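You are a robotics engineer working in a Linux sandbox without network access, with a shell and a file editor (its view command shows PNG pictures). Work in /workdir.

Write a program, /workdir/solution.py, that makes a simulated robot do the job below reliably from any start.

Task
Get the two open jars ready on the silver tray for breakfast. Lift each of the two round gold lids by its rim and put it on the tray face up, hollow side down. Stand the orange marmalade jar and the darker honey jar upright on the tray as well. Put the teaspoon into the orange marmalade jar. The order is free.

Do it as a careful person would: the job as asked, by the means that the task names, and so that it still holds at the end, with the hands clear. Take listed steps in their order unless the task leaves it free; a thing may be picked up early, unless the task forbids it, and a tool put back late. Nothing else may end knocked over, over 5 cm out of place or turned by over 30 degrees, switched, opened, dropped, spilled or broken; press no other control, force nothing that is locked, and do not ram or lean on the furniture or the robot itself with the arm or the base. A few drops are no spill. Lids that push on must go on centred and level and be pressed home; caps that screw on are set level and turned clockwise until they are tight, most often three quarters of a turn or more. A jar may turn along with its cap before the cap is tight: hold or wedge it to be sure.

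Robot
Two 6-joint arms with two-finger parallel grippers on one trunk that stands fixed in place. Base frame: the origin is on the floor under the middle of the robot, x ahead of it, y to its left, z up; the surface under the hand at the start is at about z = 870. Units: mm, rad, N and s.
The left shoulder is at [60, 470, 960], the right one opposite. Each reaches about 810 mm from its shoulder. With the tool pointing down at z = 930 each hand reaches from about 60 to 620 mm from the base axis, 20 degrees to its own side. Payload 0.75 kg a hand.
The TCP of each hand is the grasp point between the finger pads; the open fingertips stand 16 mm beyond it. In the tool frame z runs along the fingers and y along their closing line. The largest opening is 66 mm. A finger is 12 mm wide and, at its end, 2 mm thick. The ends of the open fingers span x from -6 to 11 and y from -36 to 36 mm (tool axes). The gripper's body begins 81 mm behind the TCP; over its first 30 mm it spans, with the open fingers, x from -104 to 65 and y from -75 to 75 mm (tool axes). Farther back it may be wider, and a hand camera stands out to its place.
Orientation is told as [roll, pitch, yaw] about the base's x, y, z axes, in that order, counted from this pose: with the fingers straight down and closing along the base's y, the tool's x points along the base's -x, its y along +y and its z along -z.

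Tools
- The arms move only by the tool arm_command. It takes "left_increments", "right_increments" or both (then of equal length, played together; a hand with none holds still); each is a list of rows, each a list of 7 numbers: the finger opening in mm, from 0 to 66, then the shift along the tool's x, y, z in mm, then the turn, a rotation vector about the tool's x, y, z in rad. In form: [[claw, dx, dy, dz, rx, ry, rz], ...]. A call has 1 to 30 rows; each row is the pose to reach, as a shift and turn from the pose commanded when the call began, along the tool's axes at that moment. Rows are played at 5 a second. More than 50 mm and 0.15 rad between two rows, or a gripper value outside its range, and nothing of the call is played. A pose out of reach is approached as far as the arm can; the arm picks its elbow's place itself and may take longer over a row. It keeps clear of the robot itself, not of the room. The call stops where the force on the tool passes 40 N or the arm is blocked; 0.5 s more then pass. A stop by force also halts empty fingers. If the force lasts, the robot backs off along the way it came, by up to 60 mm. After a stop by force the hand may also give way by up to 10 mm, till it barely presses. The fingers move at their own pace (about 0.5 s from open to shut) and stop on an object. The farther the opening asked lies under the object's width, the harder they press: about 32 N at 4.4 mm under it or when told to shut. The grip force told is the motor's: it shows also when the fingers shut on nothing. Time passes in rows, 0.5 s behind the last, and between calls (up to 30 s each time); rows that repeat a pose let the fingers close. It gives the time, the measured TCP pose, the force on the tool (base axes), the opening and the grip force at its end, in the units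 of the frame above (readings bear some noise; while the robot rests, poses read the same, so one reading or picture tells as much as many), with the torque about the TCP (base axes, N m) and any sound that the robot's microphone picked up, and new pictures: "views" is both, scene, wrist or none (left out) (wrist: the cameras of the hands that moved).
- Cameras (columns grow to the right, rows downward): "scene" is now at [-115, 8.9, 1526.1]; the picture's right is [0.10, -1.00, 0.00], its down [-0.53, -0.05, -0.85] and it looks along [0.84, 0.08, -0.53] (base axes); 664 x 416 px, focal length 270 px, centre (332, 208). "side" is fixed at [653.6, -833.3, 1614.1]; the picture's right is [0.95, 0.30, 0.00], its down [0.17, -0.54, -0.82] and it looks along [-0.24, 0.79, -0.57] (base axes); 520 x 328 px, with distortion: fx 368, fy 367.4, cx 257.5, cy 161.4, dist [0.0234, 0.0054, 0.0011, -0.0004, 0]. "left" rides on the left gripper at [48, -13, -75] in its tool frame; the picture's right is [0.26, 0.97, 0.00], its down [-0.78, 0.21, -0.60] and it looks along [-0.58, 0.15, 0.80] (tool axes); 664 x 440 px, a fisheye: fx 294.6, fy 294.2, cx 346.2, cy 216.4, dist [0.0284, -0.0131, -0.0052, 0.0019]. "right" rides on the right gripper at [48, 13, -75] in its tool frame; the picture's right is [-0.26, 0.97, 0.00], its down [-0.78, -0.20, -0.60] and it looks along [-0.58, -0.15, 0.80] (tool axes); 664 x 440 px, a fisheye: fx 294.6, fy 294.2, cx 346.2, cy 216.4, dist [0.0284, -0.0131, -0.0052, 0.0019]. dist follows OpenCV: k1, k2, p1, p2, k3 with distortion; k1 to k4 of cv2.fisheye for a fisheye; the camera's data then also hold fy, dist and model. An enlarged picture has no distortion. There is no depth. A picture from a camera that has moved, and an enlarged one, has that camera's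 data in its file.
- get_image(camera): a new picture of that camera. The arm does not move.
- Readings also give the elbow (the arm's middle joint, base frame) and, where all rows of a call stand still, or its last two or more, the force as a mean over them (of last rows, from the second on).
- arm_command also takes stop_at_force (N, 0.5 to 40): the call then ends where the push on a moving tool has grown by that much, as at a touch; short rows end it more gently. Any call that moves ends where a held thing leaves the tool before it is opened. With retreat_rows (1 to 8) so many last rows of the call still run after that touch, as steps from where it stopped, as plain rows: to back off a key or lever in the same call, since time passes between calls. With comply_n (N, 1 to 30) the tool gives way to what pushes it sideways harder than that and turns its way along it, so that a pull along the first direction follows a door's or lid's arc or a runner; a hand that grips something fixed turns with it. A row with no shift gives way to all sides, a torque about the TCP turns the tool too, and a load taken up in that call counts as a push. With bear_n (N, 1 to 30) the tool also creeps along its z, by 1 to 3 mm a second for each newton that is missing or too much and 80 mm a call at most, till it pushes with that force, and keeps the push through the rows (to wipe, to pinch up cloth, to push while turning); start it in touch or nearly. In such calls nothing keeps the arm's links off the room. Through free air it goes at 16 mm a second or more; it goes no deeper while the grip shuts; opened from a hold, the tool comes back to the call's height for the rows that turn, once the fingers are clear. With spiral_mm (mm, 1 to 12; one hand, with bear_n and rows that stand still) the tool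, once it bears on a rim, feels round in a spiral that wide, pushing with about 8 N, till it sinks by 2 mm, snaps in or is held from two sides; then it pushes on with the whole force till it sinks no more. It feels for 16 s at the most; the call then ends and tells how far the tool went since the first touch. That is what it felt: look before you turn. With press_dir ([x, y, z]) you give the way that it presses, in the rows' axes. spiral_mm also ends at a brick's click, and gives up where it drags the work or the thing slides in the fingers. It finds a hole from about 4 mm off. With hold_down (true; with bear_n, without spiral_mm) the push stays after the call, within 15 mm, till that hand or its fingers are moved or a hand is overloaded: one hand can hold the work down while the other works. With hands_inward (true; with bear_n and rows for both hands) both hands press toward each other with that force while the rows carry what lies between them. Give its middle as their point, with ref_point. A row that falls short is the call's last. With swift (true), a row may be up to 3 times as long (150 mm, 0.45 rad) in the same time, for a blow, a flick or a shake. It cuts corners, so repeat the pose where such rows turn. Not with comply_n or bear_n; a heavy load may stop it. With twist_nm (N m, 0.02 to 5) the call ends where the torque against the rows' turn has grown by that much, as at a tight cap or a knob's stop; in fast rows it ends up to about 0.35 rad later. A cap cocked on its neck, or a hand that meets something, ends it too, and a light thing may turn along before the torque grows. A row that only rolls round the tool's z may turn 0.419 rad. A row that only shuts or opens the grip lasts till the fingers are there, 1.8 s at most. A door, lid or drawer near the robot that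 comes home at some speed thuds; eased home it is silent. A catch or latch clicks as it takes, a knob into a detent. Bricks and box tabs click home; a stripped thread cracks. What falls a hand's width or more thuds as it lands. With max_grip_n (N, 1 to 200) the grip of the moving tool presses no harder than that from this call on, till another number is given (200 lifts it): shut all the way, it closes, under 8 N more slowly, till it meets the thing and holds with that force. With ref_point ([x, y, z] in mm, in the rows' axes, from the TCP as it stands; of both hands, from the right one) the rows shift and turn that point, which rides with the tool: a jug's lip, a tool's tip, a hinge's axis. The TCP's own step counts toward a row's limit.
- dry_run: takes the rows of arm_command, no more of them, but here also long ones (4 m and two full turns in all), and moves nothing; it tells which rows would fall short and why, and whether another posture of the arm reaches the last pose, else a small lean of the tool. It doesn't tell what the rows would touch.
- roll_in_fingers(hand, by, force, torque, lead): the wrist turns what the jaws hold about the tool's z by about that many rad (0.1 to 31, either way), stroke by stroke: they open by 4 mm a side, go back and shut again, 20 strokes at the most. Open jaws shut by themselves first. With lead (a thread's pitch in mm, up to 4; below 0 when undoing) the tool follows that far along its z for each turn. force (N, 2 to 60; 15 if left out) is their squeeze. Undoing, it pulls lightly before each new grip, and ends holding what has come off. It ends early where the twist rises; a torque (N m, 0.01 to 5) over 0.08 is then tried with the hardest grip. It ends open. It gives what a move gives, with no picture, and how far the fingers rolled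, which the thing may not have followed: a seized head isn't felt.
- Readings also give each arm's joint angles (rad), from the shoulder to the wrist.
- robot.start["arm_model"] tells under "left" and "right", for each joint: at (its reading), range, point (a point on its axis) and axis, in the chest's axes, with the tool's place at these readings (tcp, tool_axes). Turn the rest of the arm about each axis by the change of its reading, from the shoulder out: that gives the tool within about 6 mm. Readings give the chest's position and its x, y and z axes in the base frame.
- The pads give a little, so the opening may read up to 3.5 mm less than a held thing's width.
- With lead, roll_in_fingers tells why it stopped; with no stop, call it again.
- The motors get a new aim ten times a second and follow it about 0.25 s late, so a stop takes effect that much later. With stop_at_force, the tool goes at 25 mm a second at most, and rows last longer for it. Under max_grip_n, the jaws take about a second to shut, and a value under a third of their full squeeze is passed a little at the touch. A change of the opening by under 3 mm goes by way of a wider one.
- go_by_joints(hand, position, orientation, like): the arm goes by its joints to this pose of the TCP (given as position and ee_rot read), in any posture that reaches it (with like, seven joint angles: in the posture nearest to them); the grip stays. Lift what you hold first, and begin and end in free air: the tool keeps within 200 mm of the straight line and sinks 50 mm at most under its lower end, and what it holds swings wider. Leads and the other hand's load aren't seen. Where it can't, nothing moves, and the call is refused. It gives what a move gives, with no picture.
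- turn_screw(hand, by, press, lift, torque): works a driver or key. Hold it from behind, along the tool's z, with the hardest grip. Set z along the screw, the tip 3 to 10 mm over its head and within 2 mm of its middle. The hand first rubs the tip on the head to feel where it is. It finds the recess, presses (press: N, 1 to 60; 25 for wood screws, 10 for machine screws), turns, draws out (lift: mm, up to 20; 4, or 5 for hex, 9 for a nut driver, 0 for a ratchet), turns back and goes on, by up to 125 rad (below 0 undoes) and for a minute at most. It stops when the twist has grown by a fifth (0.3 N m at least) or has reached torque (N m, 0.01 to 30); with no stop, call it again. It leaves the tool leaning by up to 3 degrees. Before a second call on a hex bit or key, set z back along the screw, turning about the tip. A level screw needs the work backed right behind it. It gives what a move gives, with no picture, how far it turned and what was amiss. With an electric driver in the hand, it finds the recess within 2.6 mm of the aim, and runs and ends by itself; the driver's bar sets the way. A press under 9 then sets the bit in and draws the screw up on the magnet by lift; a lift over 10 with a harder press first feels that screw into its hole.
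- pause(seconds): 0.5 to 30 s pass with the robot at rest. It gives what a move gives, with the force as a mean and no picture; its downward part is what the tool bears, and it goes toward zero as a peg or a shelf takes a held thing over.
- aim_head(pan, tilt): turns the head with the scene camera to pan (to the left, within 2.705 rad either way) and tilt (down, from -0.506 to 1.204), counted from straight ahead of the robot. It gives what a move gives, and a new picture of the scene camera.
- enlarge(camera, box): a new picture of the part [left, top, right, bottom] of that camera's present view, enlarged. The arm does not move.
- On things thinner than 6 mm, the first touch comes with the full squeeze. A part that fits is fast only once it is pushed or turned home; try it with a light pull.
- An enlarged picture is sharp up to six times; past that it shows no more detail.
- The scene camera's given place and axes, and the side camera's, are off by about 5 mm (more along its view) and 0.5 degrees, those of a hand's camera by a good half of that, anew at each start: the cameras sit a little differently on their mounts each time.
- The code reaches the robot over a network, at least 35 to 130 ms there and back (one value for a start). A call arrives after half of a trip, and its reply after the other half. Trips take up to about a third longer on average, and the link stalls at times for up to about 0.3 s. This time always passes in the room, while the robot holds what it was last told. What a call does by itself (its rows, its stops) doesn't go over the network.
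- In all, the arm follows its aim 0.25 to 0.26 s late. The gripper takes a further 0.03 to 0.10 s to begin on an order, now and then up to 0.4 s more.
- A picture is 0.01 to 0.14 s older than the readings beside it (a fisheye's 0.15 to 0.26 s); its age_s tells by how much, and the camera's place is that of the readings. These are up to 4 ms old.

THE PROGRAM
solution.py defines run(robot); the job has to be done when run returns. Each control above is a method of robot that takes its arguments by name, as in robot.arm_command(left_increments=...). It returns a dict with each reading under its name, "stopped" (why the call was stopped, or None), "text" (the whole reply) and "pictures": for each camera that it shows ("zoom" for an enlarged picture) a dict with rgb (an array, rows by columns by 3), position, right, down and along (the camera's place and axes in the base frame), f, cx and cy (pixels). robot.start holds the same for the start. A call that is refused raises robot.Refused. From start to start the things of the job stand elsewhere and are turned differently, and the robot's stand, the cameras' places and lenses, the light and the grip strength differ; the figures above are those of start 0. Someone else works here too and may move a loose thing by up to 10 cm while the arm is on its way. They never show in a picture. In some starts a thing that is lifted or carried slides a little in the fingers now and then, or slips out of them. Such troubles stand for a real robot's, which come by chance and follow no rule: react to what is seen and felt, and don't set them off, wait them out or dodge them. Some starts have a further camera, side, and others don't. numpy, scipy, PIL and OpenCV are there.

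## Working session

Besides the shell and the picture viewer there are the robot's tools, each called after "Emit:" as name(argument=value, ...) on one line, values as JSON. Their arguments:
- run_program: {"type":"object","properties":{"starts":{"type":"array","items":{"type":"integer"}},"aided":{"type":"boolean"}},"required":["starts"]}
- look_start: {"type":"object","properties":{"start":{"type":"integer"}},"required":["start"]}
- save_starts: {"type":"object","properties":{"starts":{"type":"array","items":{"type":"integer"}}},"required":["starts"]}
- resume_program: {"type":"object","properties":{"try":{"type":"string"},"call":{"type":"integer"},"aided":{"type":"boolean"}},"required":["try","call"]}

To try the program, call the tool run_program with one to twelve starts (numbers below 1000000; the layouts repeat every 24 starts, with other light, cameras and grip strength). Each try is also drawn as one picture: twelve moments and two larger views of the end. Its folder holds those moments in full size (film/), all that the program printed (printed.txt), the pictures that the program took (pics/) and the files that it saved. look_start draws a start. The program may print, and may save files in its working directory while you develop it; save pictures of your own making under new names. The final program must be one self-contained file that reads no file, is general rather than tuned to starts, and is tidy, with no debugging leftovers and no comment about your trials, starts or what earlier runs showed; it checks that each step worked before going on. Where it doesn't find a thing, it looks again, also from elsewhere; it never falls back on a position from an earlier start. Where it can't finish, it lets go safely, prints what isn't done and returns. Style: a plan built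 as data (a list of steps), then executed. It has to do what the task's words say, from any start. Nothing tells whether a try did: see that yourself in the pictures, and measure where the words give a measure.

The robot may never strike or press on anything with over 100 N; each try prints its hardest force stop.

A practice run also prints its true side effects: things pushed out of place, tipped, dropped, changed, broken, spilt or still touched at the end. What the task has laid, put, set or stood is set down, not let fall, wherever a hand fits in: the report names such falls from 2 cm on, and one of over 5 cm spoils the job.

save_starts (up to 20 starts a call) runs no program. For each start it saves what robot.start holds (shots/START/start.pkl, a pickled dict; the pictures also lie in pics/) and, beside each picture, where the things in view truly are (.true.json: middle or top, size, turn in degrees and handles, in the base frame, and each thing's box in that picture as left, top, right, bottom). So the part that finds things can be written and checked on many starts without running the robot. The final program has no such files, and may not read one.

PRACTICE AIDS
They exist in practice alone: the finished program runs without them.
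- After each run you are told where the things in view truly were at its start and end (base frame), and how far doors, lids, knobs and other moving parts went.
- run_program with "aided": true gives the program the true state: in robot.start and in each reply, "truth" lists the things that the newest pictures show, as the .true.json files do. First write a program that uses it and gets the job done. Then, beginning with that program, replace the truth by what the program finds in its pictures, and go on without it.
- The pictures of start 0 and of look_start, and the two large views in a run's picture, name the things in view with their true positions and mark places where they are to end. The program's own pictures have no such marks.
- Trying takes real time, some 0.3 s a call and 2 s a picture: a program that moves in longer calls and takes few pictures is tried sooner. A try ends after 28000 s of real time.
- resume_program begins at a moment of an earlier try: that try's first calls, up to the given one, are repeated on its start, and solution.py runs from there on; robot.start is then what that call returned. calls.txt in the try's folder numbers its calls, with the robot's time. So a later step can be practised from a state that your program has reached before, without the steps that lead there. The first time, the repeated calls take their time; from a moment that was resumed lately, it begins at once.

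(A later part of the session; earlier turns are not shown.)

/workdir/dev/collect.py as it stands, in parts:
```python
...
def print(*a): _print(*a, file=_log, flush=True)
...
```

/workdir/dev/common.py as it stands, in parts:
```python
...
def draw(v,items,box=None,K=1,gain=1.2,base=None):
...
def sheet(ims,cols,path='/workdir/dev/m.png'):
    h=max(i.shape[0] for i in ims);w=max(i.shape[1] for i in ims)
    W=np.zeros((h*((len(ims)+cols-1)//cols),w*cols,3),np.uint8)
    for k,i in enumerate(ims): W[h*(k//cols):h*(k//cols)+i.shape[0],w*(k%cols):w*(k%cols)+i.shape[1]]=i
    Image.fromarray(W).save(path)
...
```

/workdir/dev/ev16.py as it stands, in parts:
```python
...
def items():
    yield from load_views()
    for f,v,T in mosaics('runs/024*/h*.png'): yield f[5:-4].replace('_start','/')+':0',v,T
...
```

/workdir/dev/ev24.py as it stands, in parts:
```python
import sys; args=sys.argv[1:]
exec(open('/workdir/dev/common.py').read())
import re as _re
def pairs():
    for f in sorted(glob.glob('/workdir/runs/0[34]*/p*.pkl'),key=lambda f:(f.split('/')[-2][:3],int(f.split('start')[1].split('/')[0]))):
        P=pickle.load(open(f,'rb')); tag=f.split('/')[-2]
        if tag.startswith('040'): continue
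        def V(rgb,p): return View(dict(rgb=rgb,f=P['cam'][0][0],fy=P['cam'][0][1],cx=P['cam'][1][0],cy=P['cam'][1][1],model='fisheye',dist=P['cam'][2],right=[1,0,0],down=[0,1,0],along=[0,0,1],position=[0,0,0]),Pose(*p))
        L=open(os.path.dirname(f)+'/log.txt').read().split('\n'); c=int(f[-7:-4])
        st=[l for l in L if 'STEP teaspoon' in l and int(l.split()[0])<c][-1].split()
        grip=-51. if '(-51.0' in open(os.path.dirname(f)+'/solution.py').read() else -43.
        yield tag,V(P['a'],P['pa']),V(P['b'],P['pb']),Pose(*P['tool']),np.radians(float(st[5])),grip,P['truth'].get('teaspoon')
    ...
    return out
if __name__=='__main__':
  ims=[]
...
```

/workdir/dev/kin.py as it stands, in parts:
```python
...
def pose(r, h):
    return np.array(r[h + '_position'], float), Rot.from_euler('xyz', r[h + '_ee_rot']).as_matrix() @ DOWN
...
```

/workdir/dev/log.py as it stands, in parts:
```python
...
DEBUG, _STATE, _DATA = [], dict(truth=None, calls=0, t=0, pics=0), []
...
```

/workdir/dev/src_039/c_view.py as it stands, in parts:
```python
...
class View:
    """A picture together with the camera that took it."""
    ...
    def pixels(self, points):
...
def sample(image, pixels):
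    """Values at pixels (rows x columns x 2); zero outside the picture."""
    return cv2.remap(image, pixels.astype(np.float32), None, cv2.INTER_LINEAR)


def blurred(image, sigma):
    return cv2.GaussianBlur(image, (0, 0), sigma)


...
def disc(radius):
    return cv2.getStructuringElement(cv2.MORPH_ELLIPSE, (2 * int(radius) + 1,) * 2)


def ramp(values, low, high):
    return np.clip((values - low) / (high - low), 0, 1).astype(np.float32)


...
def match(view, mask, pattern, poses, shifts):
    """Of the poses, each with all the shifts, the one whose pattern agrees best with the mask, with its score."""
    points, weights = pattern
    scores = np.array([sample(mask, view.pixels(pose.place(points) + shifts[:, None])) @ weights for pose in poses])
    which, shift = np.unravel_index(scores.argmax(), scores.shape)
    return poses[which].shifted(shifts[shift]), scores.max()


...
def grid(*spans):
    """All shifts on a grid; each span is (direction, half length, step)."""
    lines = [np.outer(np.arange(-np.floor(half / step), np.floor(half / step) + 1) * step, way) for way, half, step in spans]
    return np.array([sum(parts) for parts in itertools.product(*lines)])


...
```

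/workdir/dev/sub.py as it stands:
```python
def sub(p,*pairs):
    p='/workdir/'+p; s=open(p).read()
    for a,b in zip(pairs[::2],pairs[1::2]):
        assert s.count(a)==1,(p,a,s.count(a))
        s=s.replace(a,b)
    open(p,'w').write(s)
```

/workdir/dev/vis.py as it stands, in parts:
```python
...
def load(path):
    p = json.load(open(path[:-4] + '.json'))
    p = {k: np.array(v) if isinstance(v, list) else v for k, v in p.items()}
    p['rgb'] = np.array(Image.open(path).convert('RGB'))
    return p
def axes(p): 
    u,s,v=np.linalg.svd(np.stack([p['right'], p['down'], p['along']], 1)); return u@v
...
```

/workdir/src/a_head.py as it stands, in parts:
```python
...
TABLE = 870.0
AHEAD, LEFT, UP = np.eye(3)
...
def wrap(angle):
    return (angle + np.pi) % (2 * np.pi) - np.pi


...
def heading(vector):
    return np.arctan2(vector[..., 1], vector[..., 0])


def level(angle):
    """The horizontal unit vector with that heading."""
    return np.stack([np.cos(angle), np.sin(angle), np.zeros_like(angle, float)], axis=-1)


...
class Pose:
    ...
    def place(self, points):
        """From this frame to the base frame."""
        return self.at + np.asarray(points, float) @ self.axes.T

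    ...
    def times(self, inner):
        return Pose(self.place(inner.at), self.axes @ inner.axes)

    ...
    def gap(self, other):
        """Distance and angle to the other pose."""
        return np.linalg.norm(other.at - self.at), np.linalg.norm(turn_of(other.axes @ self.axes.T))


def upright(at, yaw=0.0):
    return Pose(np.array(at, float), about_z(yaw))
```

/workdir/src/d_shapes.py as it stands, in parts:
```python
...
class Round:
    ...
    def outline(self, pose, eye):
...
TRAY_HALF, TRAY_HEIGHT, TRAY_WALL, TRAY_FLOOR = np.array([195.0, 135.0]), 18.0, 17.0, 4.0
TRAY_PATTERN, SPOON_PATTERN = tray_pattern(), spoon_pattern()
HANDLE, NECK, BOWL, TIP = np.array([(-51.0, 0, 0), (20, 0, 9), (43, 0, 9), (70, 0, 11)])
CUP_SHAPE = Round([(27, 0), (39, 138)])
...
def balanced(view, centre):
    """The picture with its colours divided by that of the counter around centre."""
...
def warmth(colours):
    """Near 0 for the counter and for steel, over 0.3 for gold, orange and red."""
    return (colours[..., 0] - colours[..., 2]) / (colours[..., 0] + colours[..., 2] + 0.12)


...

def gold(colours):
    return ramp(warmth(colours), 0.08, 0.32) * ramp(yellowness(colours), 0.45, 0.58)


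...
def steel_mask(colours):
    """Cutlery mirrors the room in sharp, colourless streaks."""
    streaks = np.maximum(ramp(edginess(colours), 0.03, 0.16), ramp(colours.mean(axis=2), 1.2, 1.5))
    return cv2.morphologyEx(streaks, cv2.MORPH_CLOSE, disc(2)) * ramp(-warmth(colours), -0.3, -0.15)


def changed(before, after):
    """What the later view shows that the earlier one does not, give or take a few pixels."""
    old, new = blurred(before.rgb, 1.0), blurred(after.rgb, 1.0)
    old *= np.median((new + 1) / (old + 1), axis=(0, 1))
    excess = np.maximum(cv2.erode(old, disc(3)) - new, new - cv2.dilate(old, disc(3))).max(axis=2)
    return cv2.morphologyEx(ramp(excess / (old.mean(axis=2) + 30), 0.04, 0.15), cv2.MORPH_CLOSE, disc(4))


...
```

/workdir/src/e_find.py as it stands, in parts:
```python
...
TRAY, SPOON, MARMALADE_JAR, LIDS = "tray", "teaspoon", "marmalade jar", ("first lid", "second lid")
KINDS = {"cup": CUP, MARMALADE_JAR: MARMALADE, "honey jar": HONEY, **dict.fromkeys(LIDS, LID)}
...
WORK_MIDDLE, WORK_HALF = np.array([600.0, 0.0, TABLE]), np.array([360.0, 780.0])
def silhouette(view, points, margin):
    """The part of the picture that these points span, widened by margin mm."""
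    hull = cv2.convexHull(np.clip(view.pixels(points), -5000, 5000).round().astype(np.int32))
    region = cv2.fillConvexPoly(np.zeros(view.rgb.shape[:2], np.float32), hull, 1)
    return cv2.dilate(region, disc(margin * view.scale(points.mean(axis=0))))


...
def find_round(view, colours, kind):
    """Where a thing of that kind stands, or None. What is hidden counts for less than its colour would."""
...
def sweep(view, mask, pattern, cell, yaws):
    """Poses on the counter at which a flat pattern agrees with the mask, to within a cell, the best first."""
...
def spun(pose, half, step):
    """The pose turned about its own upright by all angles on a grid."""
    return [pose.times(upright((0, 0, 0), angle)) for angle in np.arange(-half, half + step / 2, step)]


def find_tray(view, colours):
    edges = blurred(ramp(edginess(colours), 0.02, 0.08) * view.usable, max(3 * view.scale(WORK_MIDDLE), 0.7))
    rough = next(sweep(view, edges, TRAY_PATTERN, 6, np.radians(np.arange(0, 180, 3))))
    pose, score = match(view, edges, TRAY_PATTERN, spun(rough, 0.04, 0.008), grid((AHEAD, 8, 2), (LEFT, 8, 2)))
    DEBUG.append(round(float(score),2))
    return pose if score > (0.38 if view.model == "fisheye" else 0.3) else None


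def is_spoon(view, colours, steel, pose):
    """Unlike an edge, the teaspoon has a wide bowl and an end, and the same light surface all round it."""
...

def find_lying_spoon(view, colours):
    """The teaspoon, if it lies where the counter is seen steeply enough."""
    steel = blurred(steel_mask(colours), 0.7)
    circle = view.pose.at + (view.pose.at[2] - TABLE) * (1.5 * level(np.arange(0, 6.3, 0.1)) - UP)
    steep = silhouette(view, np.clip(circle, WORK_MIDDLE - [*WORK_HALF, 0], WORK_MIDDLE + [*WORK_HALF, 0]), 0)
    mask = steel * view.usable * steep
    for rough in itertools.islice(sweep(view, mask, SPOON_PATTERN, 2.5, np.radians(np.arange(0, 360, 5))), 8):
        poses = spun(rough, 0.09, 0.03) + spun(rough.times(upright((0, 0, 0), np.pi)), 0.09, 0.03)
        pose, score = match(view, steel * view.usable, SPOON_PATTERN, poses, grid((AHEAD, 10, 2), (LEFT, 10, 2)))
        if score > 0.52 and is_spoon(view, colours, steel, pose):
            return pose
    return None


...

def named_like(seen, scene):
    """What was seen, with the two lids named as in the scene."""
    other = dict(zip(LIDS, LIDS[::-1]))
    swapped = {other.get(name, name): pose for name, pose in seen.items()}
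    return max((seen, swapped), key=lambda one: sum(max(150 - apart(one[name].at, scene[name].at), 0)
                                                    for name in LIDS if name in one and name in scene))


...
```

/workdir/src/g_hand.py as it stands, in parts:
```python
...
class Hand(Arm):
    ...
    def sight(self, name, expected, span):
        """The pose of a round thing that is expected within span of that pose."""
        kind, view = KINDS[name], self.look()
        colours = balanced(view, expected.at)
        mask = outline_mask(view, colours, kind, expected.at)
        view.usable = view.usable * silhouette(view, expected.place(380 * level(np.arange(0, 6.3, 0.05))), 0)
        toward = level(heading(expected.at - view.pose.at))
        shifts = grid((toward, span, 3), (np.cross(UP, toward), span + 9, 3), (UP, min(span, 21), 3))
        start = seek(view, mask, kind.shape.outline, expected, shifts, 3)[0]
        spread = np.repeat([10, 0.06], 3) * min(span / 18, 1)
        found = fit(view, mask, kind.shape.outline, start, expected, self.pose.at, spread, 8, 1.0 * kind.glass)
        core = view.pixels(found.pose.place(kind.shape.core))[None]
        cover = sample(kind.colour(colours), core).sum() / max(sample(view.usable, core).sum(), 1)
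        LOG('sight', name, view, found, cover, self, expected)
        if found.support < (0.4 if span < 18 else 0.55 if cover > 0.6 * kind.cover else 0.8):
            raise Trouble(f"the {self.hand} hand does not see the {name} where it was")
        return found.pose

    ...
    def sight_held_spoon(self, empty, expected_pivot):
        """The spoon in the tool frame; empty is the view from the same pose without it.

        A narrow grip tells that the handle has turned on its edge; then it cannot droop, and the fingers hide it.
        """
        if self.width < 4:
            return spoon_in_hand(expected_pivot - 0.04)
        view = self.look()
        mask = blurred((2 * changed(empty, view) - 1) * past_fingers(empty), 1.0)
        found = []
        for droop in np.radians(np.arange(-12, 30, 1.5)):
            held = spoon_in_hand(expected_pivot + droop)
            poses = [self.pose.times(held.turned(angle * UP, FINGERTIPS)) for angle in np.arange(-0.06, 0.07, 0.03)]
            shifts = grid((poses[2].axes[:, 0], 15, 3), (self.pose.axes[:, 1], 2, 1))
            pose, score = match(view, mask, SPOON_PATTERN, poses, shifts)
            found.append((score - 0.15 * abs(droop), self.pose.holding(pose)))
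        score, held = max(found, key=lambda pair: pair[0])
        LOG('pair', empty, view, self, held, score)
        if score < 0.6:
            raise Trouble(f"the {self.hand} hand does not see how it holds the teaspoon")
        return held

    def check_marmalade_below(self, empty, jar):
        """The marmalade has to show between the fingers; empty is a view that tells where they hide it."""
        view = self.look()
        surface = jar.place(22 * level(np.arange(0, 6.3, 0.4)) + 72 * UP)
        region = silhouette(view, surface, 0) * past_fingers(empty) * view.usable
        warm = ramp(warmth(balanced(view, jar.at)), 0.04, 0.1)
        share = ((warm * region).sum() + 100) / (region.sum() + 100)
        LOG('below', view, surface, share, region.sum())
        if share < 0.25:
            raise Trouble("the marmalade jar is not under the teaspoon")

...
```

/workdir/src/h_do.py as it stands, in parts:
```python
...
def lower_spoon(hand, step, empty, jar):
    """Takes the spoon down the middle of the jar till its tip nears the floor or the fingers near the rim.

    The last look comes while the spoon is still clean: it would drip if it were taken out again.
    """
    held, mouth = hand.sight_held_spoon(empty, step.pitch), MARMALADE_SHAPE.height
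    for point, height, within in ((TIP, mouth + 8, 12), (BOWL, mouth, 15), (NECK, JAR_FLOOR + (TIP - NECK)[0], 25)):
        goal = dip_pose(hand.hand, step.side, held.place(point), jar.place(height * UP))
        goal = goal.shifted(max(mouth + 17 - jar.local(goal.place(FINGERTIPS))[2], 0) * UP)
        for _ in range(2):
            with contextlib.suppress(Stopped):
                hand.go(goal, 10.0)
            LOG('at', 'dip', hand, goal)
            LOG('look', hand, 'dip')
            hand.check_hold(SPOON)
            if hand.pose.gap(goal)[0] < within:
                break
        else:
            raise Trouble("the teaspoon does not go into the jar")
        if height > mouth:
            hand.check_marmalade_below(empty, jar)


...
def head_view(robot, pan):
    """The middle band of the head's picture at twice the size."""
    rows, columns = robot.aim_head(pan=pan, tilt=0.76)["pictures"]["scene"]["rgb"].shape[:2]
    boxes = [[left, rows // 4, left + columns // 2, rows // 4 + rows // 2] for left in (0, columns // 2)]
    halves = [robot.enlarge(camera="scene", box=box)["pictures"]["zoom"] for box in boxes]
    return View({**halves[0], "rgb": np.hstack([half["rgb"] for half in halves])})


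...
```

View /workdir/dev/m.png

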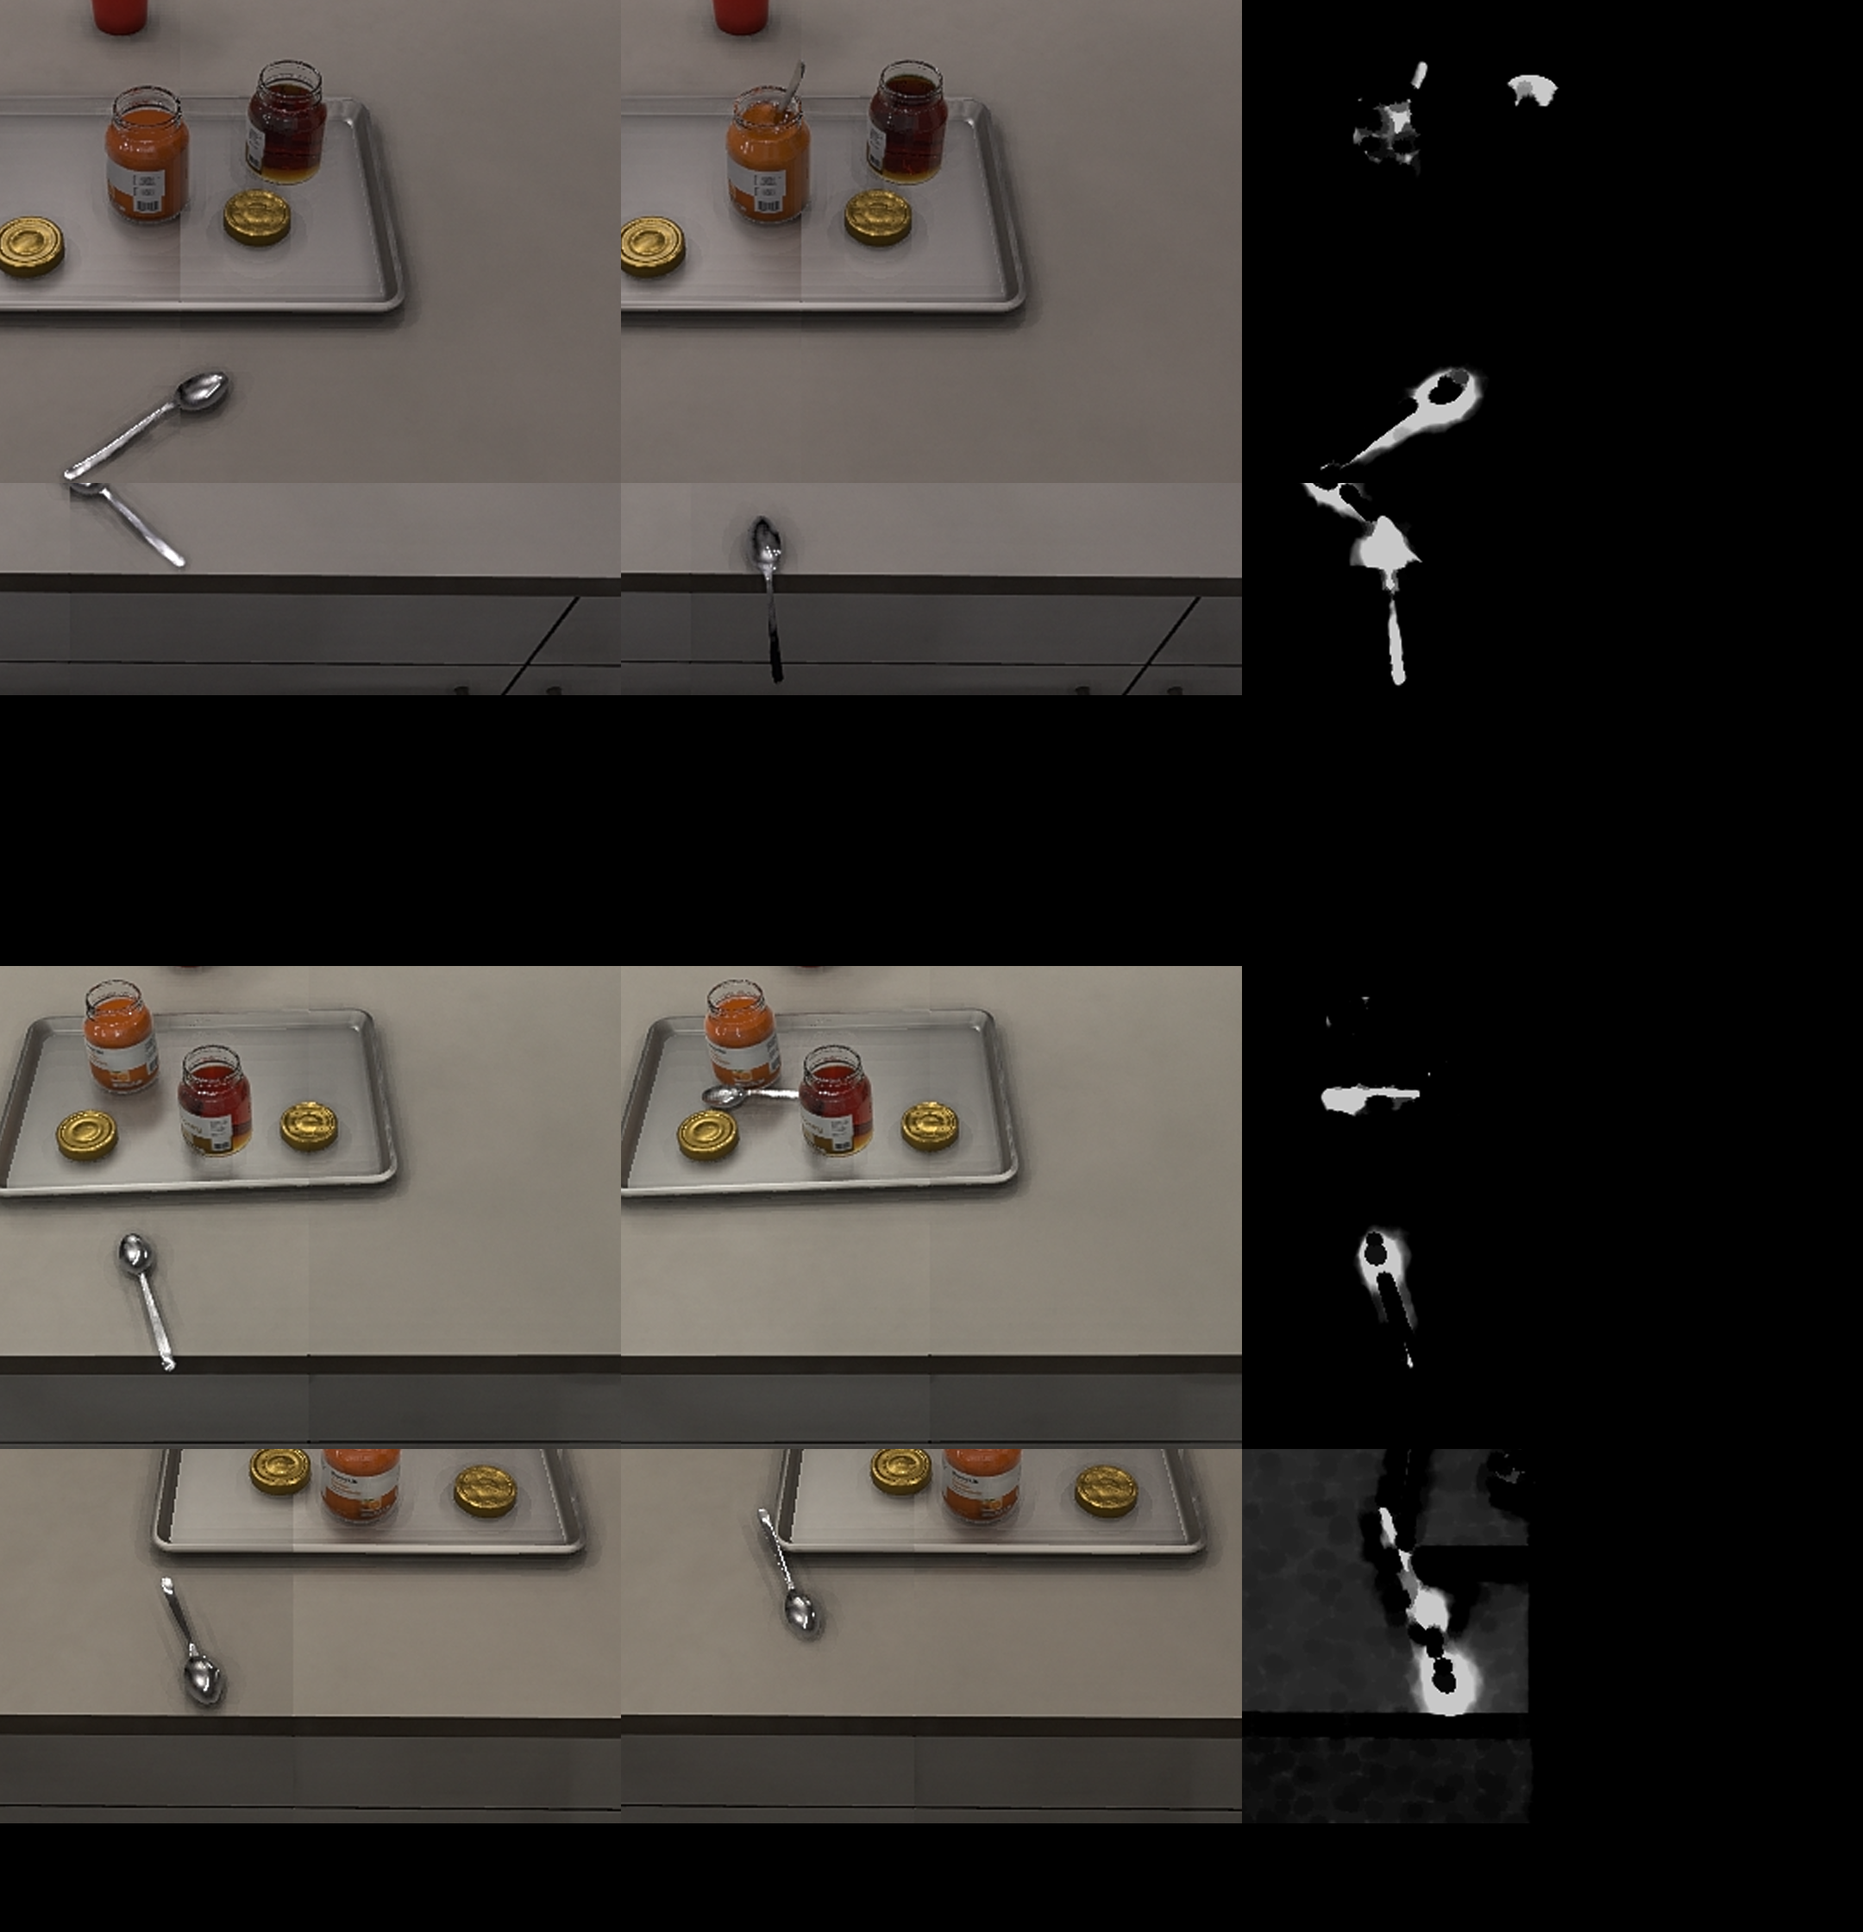

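```bash
cd /workdir && cp -r src dev/src_046 && cat > /tmp/e1.py <<'EOF'
exec(open('dev/sub.py').read())
# --- shapes and masks
sub('src/d_shapes.py',
'HANDLE, NECK, BOWL, TIP = np.array([(-51.0, 0, 0), (20, 0, 9), (43, 0, 9), (70, 0, 11)])',
'HANDLE, NECK, BOWL, TIP = np.array([(-51.0, 0, 0), (20, 0, 9), (43, 0, 9), (70, 0, 11)])',
'''def changed(before, after):
    """What the later view shows that the earlier one does not, give or take a few pixels."""
    old, new = blurred(before.rgb, 1.0), blurred(after.rgb, 1.0)
    old *= np.median((new + 1) / (old + 1), axis=(0, 1))
    excess = np.maximum(cv2.erode(old, disc(3)) - new, new - cv2.dilate(old, disc(3))).max(axis=2)
    return cv2.morphologyEx(ramp(excess / (old.mean(axis=2) + 30), 0.04, 0.15), cv2.MORPH_CLOSE, disc(4))
''',
'''def changed(before, after, slack):
    """What the later view shows that the earlier one does not, give or take slack pixels."""
    old, new = blurred(before.rgb, 1.0), blurred(after.rgb, 1.0)
    old *= np.median((new + 1) / (old + 1), axis=(0, 1))
    excess = np.maximum(cv2.erode(old, disc(slack)) - new, new - cv2.dilate(old, disc(slack))).max(axis=2)
    return cv2.morphologyEx(ramp(excess / (old.mean(axis=2) + 30), 0.04, 0.15), cv2.MORPH_CLOSE, disc(slack + 1))
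''',
'''def gold(colours):''',
'''def tinged(colours):
    """Even under glare, a warm colour keeps a tinge."""
    return ramp(warmth(colours), 0.04, 0.1)


def gold(colours):''')
sub('src/g_hand.py',
'cover = sample(kind.colour(colours), core).sum()','cover = sample(np.maximum(kind.colour(colours), 0.3 * tinged(colours)), core).sum()',
'''        warm = ramp(warmth(balanced(view, jar.at)), 0.04, 0.1)
        share = ((warm * region).sum() + 100) / (region.sum() + 100)''',
'''        share = ((tinged(balanced(view, jar.at)) * region).sum() + 100) / (region.sum() + 100)''',
'changed(empty, view)','changed(empty, view, 3)')
sub('src/h_do.py',
'''    return View({**halves[0], "rgb": np.hstack([half["rgb"] for half in halves])})''',
'''    left, right = (half["rgb"] + 1.0 for half in halves)
    return View({**halves[0], "rgb": np.hstack([left, right * np.median(left[:, -2:] / right[:, :2], axis=(0, 1))])})''',
'"""The middle band of the head\'s picture at twice the size."""','"""The middle band of the head\'s picture at twice the size, its two halves matched in exposure."""')
EOF
python /tmp/e1.py && cat > dev/ev25.py <<'EOF'
import sys; args=sys.argv[1:]
exec(open('/workdir/dev/common.py').read()); cv2.setNumThreads(1)
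def head(f):
    P=pickle.load(open(f,'rb')); a=P['axes']; rgb=np.array(Image.open(f[:-3]+'png'))+1.0; w=rgb.shape[1]//2
    rgb[:,w:]*=np.median(rgb[:,w-2:w]/rgb[:,w:w+2],axis=(0,1))
    return View(dict(rgb=rgb,f=P['f'][0],cx=P['c'][0],cy=P['c'][1],right=a[:,0],down=a[:,1],along=a[:,2],position=P['at'])),P['truth']
def dip_pairs(pat='0[3-9]*'):
    for r in sorted(glob.glob('/workdir/runs/'+pat+'_start*'),key=lambda f:(f.split('/')[-1][:3],int(f.split('start')[1]))):
        if not os.path.exists(r+'/log.txt'): continue
        L=open(r+'/log.txt').read().split('\n')
        hs=sorted(glob.glob(r+'/h*.pkl')); ns=[int(h[-7:-4]) for h in hs]
        for l in L:
            if 'STEP teaspoon' in l:
                c=int(l.split()[0]); before=[h for h,n in zip(hs,ns) if n<=c]; after=[h for h,n in zip(hs,ns) if n>c]
                if not before or not after: continue
                b=head(after[0])
                a=[x for x in map(head,before[-3:]) if x[0].pose.gap(b[0].pose)[1]<0.1]
                if a: yield r.split('/')[-1]+':%d'%c,a[-1],b
if __name__=='__main__':
    ims=[]; gaps=[]
    for tag,(a,Ta),(b,Tb) in dip_pairs():
        gaps.append(a.pose.gap(b.pose)[1])
        if 'teaspoon' not in Tb or Tb['teaspoon']['centre'][2]<930: continue
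        u=b.pixels(np.array(Tb['teaspoon']['centre'],float)); box=(u[0]-40,u[1]-55,120,135)
        ims+=[draw(b,[],box,1.5,1),draw(b,[],box,1.5,base=changed(a,b,1))]
    print(len(ims)//2,max(gaps),np.sort(gaps)[-5:]*1000)
    sheet(ims[-128:],16)
EOF
python dev/ev25.py
```

```text
46 0.0012863042191863735 [0.1 0.1 0.1 1.  1.3]
```

View /workdir/dev/m.png

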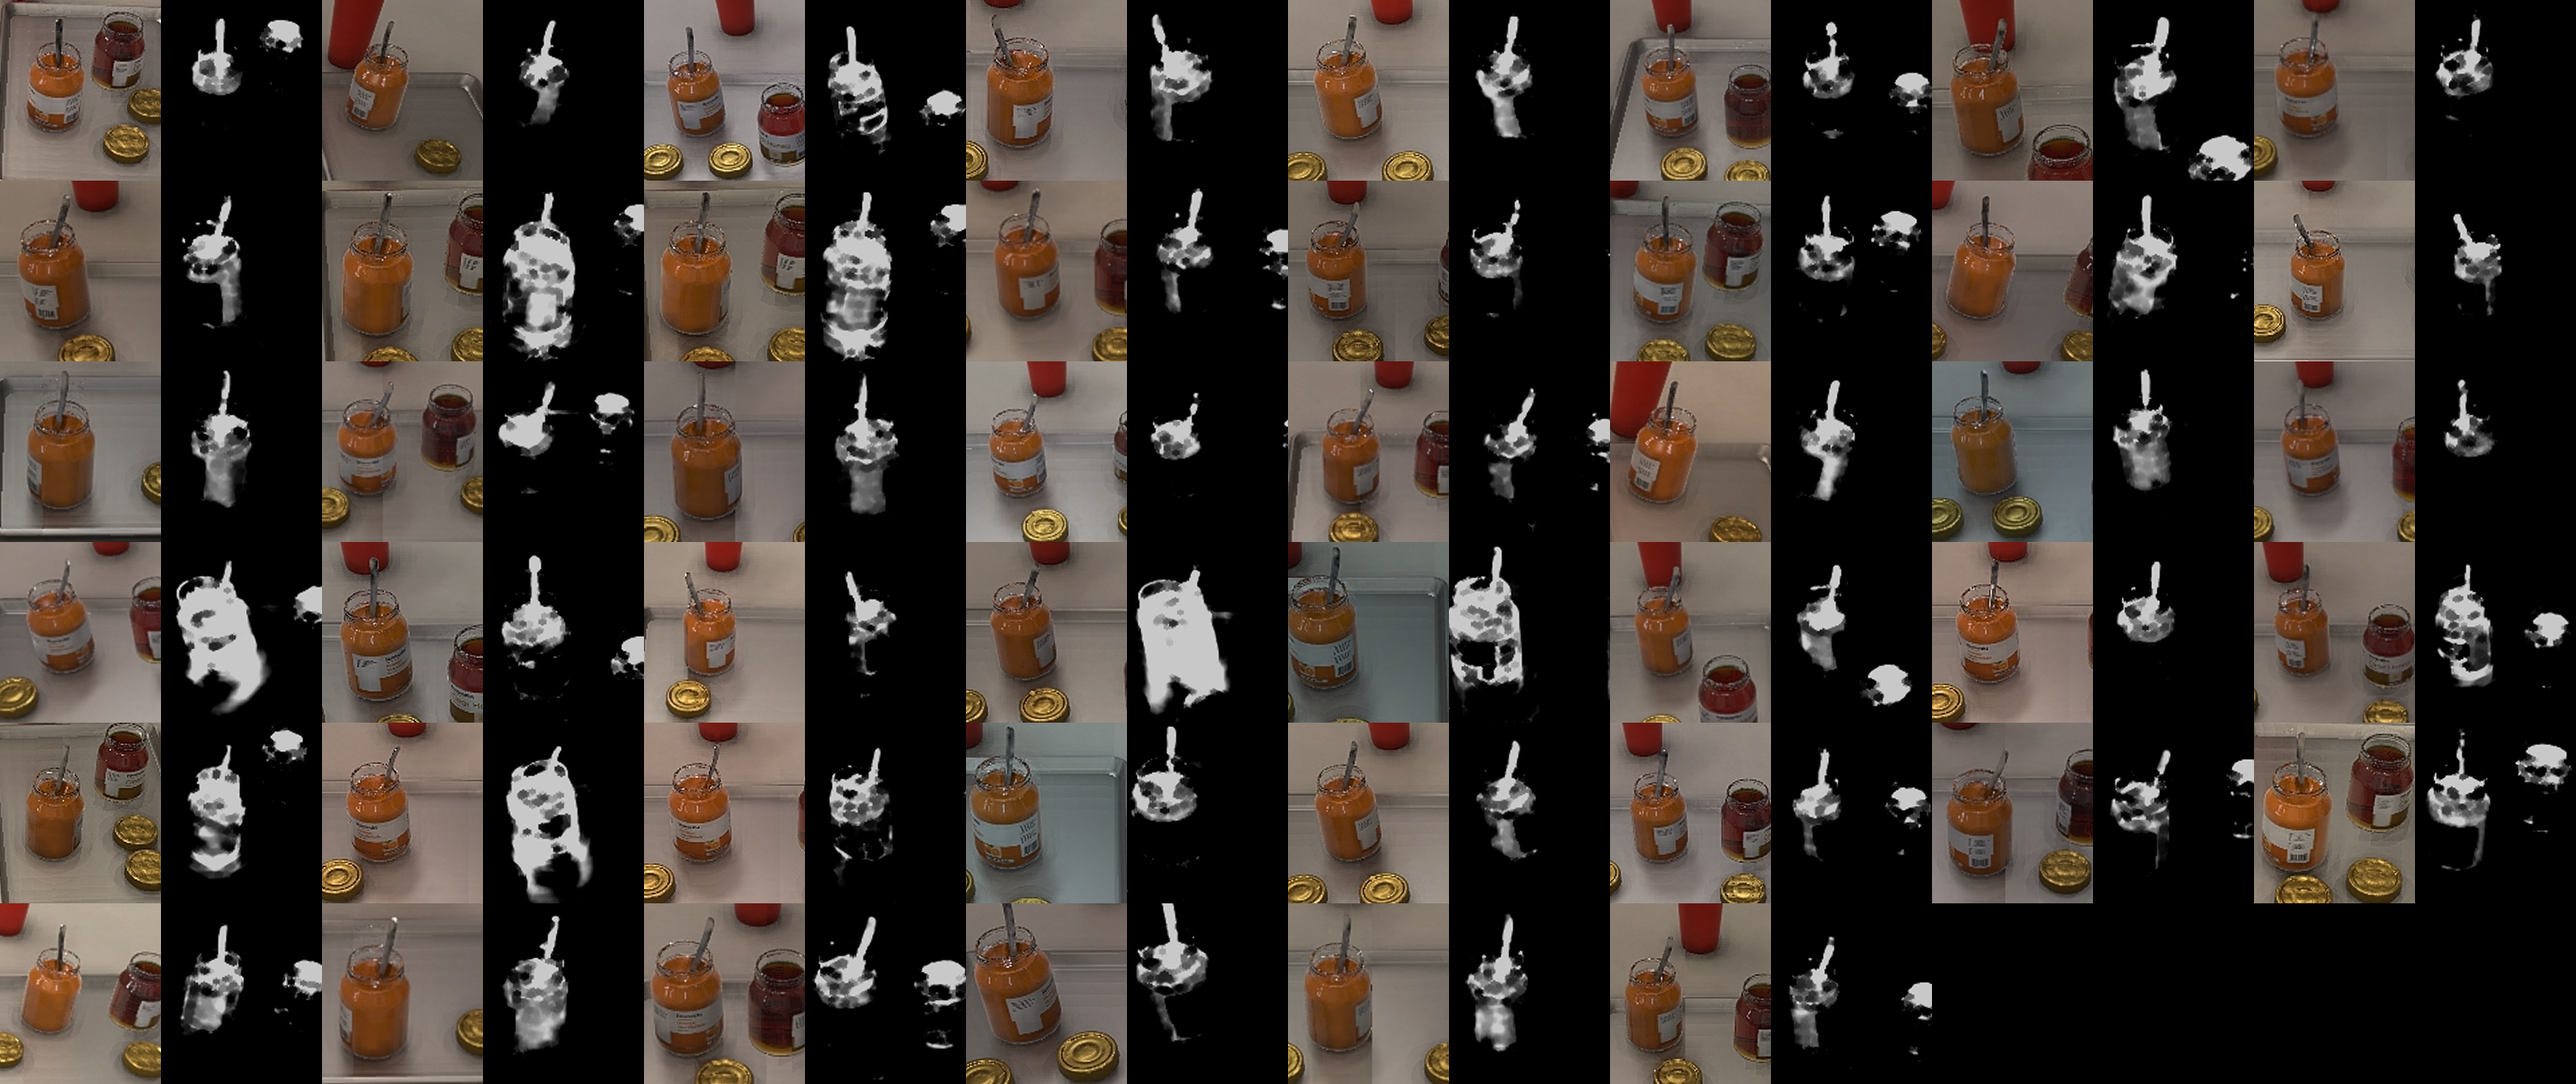

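```bash
cd /workdir && cat > /tmp/e2.py <<'EOF'
exec(open('dev/sub.py').read())
s=open('src/e_find.py').read()
a=s.index('def find_lying_spoon'); b=s.index('def named_like')
s=s[:a]+'''def spoons(view, mask, count):
    """That many poses, with their scores, at which the teaspoon might lie."""
    for rough in itertools.islice(sweep(view, mask, SPOON_PATTERN, 2.5, np.radians(np.arange(0, 360, 5))), count):
        poses = spun(rough, 0.09, 0.03) + spun(rough.times(upright((0, 0, 0), np.pi)), 0.09, 0.03)
        yield match(view, mask, SPOON_PATTERN, poses, grid((AHEAD, 10, 2), (LEFT, 10, 2)))


def find_free_spoon(view, colours, tray):
    """The teaspoon, if it lies by itself where the counter is seen steeply enough."""
    steel = blurred(steel_mask(colours), 0.7)
    circle = view.pose.at + (view.pose.at[2] - TABLE) * (1.7 * level(np.arange(0, 6.3, 0.1)) - UP)
    steep = silhouette(view, np.clip(circle, WORK_MIDDLE - [*(WORK_HALF + 40), 0], WORK_MIDDLE + [*WORK_HALF, 0]), 0)
    if tray:
        corners = np.array([(1, 1, 0), (-1, 1, 0), (-1, -1, 0), (1, -1, 0)])
        outer, inner = (tray.place(corners * [*(TRAY_HALF - inset), 0] + 8 * UP) for inset in (-10, 26))
        steep *= 1 - silhouette(view, outer, 0) + silhouette(view, inner, 0)
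    return next((pose for pose, score in spoons(view, steel * view.usable * steep, 8)
                 if score > 0.52 and is_spoon(view, colours, steel, pose)), None)


def find_fallen_spoon(view, colours, earlier):
    """The teaspoon wherever it lies, if it was not there in the earlier view."""
    mask = blurred(steel_mask(colours) * changed(earlier, view, 1), 0.7) * view.usable
    pose, score = next(spoons(view, mask, 1))
    DEBUG.append('F%.2f'%score)
    return pose if score > 0.35 else None


def handle_shows(view, earlier, jar):
    """Whether a thin stick stands out of the jar that was not there in the earlier view."""
    news, toward = changed(earlier, view, 1), level(heading(jar.at - view.pose.at))
    across, heights = np.cross(UP, toward), np.arange(-8.0, 9.0, 2.0)[:, None]
    middles = jar.at + 132 * UP + grid((across, 36, 1.5), (toward, 30, 5))
    sticks = np.vstack([middles[:, None] + heights * (UP + lean * across) for lean in np.arange(-0.5, 0.6, 0.1)])
    left, middle, right = (sample(news, view.pixels(sticks + side * across)) for side in (10, 0, -10))
    score = (middle - np.maximum(left, right)).mean(axis=1).max()
    DEBUG.append('H%.2f'%score)
    return score > 0.5


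def search(view, before_dips):
    """The poses of the things that this view shows; a teaspoon that stands in the jar gets the jar's pose."""
    colours, view, scene = balanced(view, WORK_MIDDLE), copy.copy(view), {}
    for name, kind in KINDS.items():
        scene[name] = find_round(view, colours, kind)
        if scene[name]:
            view.usable = view.usable * (1 - silhouette(view, kind.shape.outline(scene[name], view.pose.at)[0], 8))
    scene[TRAY] = find_tray(view, colours)
    scene[SPOON] = find_free_spoon(view, colours, scene[TRAY])
    earlier = [other for other in before_dips if other.pose.gap(view.pose)[1] < 0.005]
    if earlier and not scene[SPOON]:
        jar = scene[MARMALADE_JAR]
        scene[SPOON] = jar if jar and handle_shows(view, earlier[-1], jar) else find_fallen_spoon(view, colours, earlier[0])
    return {name: pose for name, pose in scene.items() if pose}


'''+s[b:]
open('src/e_find.py','w').write(s)
EOF
python /tmp/e2.py && cat > dev/ev26.py <<'EOF'
import sys; part=int(sys.argv[1]); sys.argv=['x']
src=open('/workdir/dev/ev25.py').read().split("if __name__")[0]; exec(src)
for k,(tag,(a,Ta),(b,Tb)) in enumerate(dip_pairs()):
    if k%2!=part or 'teaspoon' not in Tb: continue
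    DEBUG.clear(); t=Tb['teaspoon']; inj=t['centre'][2]>930
    colours=balanced(b,WORK_MIDDLE); v=copy.copy(b); sc={}
    for name,kind in KINDS.items():
        sc[name]=find_round(v,colours,kind)
        if sc[name]: v.usable=v.usable*(1-silhouette(v,kind.shape.outline(sc[name],v.pose.at)[0],8))
    tray=find_tray(v,colours); DEBUG.clear()
    free=find_free_spoon(v,colours,tray); DEBUG.clear()
    h=sc[MARMALADE_JAR] and handle_shows(v,a,sc[MARMALADE_JAR]); f=find_fallen_spoon(v,colours,a)
    e=lambda p: None if p is None else ((p.at-t['centre'])[:2].round().tolist(), round(np.degrees(wrap(heading(p.axes[:,0])-np.radians(t['yaw'])))))
    print(tag[:3]+tag[9:],'IN' if inj else 'out',*DEBUG,*(['free',e(free)] if free else []),*(['fallen',e(f)] if f else []),end=' | ',flush=True)
EOF
(python dev/ev26.py 0 > /tmp/o0 2>&1 & python dev/ev26.py 1 > /tmp/o1 2>&1; wait); cat /tmp/o0 /tmp/o1
```

```text
0332:163 IN H1.00 F0.27 | 03316:326 IN H1.00 F0.34 | 03318:164 out H0.00 F0.77 free ([4.0, 0.0], 2) fallen ([6.0, 0.0], 2) | 03319:135 IN H1.00 F0.16 | 03321:126 out H0.00 F0.59 free ([4.0, -2.0], 5) fallen ([-0.0, 0.0], 5) | 03322:180 IN H1.00 F0.28 | 03323:149 IN H1.00 F0.33 | 03848:142 IN H1.00 F0.34 | 03850:170 IN H1.00 F0.28 | 03852:132 out H0.38 F0.61 fallen ([14.0, 3.0], 0) | 03854:154 IN H1.00 F0.21 | 03856:157 out H0.17 F0.20 | 03858:125 IN H0.94 F0.10 | 03960:128 IN H1.00 F0.45 fallen ([228.0, -83.0], -5) | 03962:160 IN H1.00 F0.11 | 03964:170 IN H1.00 F0.36 fallen ([183.0, 32.0], 12) | 03966:163 IN H0.85 F0.21 | 03968:126 IN H1.00 F0.22 | 03969:149 out H0.00 F0.69 free ([-4.0, -5.0], 1) fallen ([-4.0, -3.0], 2) | 03969:210 out H0.00 F0.00 free ([-4.0, -2.0], 0) | 03969:250 out H0.00 F0.00 free ([-4.0, -4.0], 1) | 03969:301 out H0.00 F0.62 free ([-4.0, -5.0], 1) fallen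 ([-4.0, -5.0], 1) | 03970:139 IN H0.99 F0.16 | 04069:3 out H0.00 F0.65 free ([-3.0, -4.0], 0) fallen ([-3.0, -4.0], 1) | 04169:3 IN H1.00 F0.24 | 04266:33 out H0.00 F0.82 free ([4.0, 0.0], -2) fallen ([4.0, 0.0], -2) | 04266:91 out H0.00 F0.78 free ([3.0, -1.0], -3) fallen ([2.0, -2.0], -3) | 04266:149 out H0.00 F0.65 free ([4.0, 0.0], -3) fallen ([4.0, -0.0], -3) | 04266:207 out H0.00 F0.80 free ([-2.0, -3.0], -4) fallen ([4.0, -1.0], -2) | 04266:265 out H0.00 F0.79 free ([7.0, 0.0], 0) fallen ([7.0, 0.0], 0) | 04266:322 out H0.00 F0.81 free ([8.0, 2.0], 3) fallen ([6.0, 0.0], 2) | 04266:380 out H0.00 F0.78 free ([5.0, 0.0], 1) fallen ([6.0, 0.0], 2) | 04266:438 out H0.00 F0.77 free ([5.0, 0.0], 1) fallen ([4.0, 0.0], 1) | 04266:498 out H0.00 F0.67 free ([5.0, 0.0], 1) fallen ([6.0, 0.0], 2) | 04466:3 IN H1.00 F0.27 | 04572:160 IN H1.00 F0.29 | 04573:135 out H0.02 F0.00 free ([-8.0, 2.0], 1) | 04574:163 IN H0.99 F0.13 | 04576:130 out H0.00 F0.70 free ([-1.0, -8.0], 3) fallen ([-2.0, -8.0], 0) | 04578:154 IN H1.00 F0.30 | 04580:173 IN H1.00 F0.28 | 04582:145 out H0.05 F0.35 fallen ([-22.0, 35.0], 146) | 04676:3 out H0.00 F0.64 fallen ([7.0, -4.0], -4) | 03312:155 IN H1.00 F0.39 fallen ([244.0, -96.0], 5) | 03317:130 IN H1.00 F0.22 | 03318:185 IN H1.00 F0.27 | 03320:126 IN H1.00 F0.00 | 03321:157 IN H1.00 F0.26 | 03323:128 out H0.00 F0.67 free ([-2.0, -1.0], 0) fallen ([-2.0, -1.0], 0) | 03723:3 IN H1.00 F0.33 | 03849:132 IN H0.92 F0.08 | 03851:170 IN H1.00 F0.41 fallen ([212.0, -56.0], -30) | 03853:127 IN H1.00 F0.26 | 03855:134 IN H1.00 F0.11 | 03857:121 IN H1.00 F0.21 | 03859:125 IN H1.00 F0.18 | 03961:159 IN H1.00 F0.31 | 03963:159 IN H0.99 F0.28 | 03965:127 IN H0.99 F0.36 fallen ([172.0, 12.0], -63) | 03967:215 IN H1.00 F0.37 fallen ([251.0, 29.0], -156) | 03969:128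 out H0.00 F0.71 free ([-4.0, -6.0], -2) fallen ([-4.0, -6.0], -2) | 03969:180 out H0.00 F0.54 free ([-4.0, -2.0], 0) fallen ([-4.0, -4.0], 0) | 03969:230 out H0.00 F0.00 free ([-4.0, -2.0], 0) | 03969:270 out H0.00 F0.66 free ([-3.0, -6.0], -3) fallen ([-4.0, -6.0], -3) | 03969:331 IN H1.00 F0.24 | 03971:157 IN H1.00 F0.25 | 04069:35 IN H0.94 F0.26 | 04266:3 out H0.00 F0.79 free ([4.0, 0.0], -2) fallen ([6.0, 0.0], -2) | 04266:62 out H0.00 F0.60 free ([5.0, 0.0], -2) fallen ([4.0, -0.0], -2) | 04266:120 out H0.00 F0.62 free ([4.0, 0.0], -1) fallen ([2.0, -2.0], -3) | 04266:178 out H0.00 F0.77 free ([6.0, 0.0], -2) fallen ([4.0, -2.0], -2) | 04266:236 out H0.00 F0.59 free ([6.0, 0.0], -1) fallen ([6.0, -0.0], -3) | 04266:294 out H0.00 F0.83 free ([6.0, -0.0], 2) fallen ([4.0, -0.0], 2) | 04266:351 out H0.00 F0.81 free ([4.0, 0.0], 1) fallen ([6.0, 0.0], 1) | 04266:408 out H0.00 F0.79 free ([6.0, 2.0], 1) fallen ([6.0, 2.0], 1) | 04266:468 out H0.00 F0.83 free ([6.0, 2.0], 1) fallen ([6.0, -1.0], -1) | 04367:17 IN H1.00 F0.42 fallen ([206.0, 34.0], 15) | 04572:139 out H0.00 F0.71 free ([-12.0, 8.0], 3) fallen ([-10.0, 9.0], 1) | 04573:126 out H0.00 F0.00 free ([-8.0, 2.0], 1) | 04573:144 IN H0.99 F0.24 | 04575:163 IN H1.00 F0.35 | 04577:128 out H0.00 F0.74 fallen ([-7.0, 8.0], -9) | 04579:130 IN H1.00 F0.25 | 04581:126 IN H1.00 F0.32 | 04583:133 IN H1.00 F0.19 | 
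```

```bash
cd /workdir && grep -A14 "STEP teaspoon" runs/038_start56/log.txt | cut -c1-170 | tail -8; cat > dev/ev27.py <<'EOF'
import sys; sys.argv=['x']
src=open('/workdir/dev/ev25.py').read().split("if __name__")[0]; exec(src)
ims=[]
for k,(tag,(a,Ta),(b,Tb)) in enumerate(dip_pairs()):
    if not any(x in tag for x in ('038_start56','045_start82','038_start52','039_start60','038_start51','043_start67','033_start12')): continue
    DEBUG.clear(); t=Tb['teaspoon']
    colours=balanced(b,WORK_MIDDLE)
    mask = blurred(steel_mask(colours) * changed(a, b, 1), 0.7)
    f,score=next(spoons(b,mask,1))
    print(tag,t['centre'],'%.2f'%score,(f.at-t['centre'])[:2].round().tolist(), round(np.degrees(wrap(heading(f.axes[:,0])-np.radians(t['yaw'])))))
    u=b.pixels(f.at); box=(u[0]-80,u[1]-60,240,180)
    ims+=[draw(b,[(f.place(SPOON_PATTERN[0][SPOON_PATTERN[1]<0]),(0,255,0))],box,1.5,1),draw(b,[],box,1.5,base=mask)]
sheet(ims,6)
EOF
python dev/ev27.py
```

```text
179   342   look spoon lifted true [364.0, 151.0] foot [898.0, 916.0] tilt 4 yaw -88.0
182   351   pair 1.07 tilt 74 [ 0.  -0.  16.2] true [646.0, 237.0] foot [1009.0, 1150.0] tilt 77 yaw -170.0
183   353   dip err [-0.   0.1 -1.9] deg [-0.   0.3  0. ] w 7.3 F [9.3 0.  2.6] q [-0.34, 0.3, 1.57, -0.0, -0.05, 2.97]
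183   353   look dip true [641.0, 241.0] foot [984.0, 1125.0] tilt 77 yaw -171.0
184   353   below 0.73 area 1486
185   355   dip err [ 0.3 -0.6  0.9] deg [0.1 0.3 0.1] w 7.3 F [1.9 0.8 4.4] q [-0.35, 0.31, 1.66, -0.0, -0.16, 2.97]
185   355   look dip true [632.0, 239.0] foot [953.0, 1094.0] tilt 77 yaw -171.0
186   355   below 0.37 area 1840
033_start12:155 [708.0, -328.0, 944.0] 0.74 [205.0, -82.0] 10
038_start51:170 [623.0, -269.0, 944.0] 0.71 [175.0, -48.0] -28
038_start52:132 [342.0, 89.0, 877.0] 0.61 [14.0, 3.0] 0
038_start56:157 [365.0, 150.0, 877.0] 0.20 [72.0, -805.0] 94
039_start60:128 [714.0, -328.0, 944.0] 0.72 [192.0, -69.0] -2
043_start67:17 [635.0, 99.0, 943.0] 0.61 [175.0, 31.0] 13
045_start82:145 [571.0, 162.0, 881.0] 0.46 [-6.0, 11.0] 1
```

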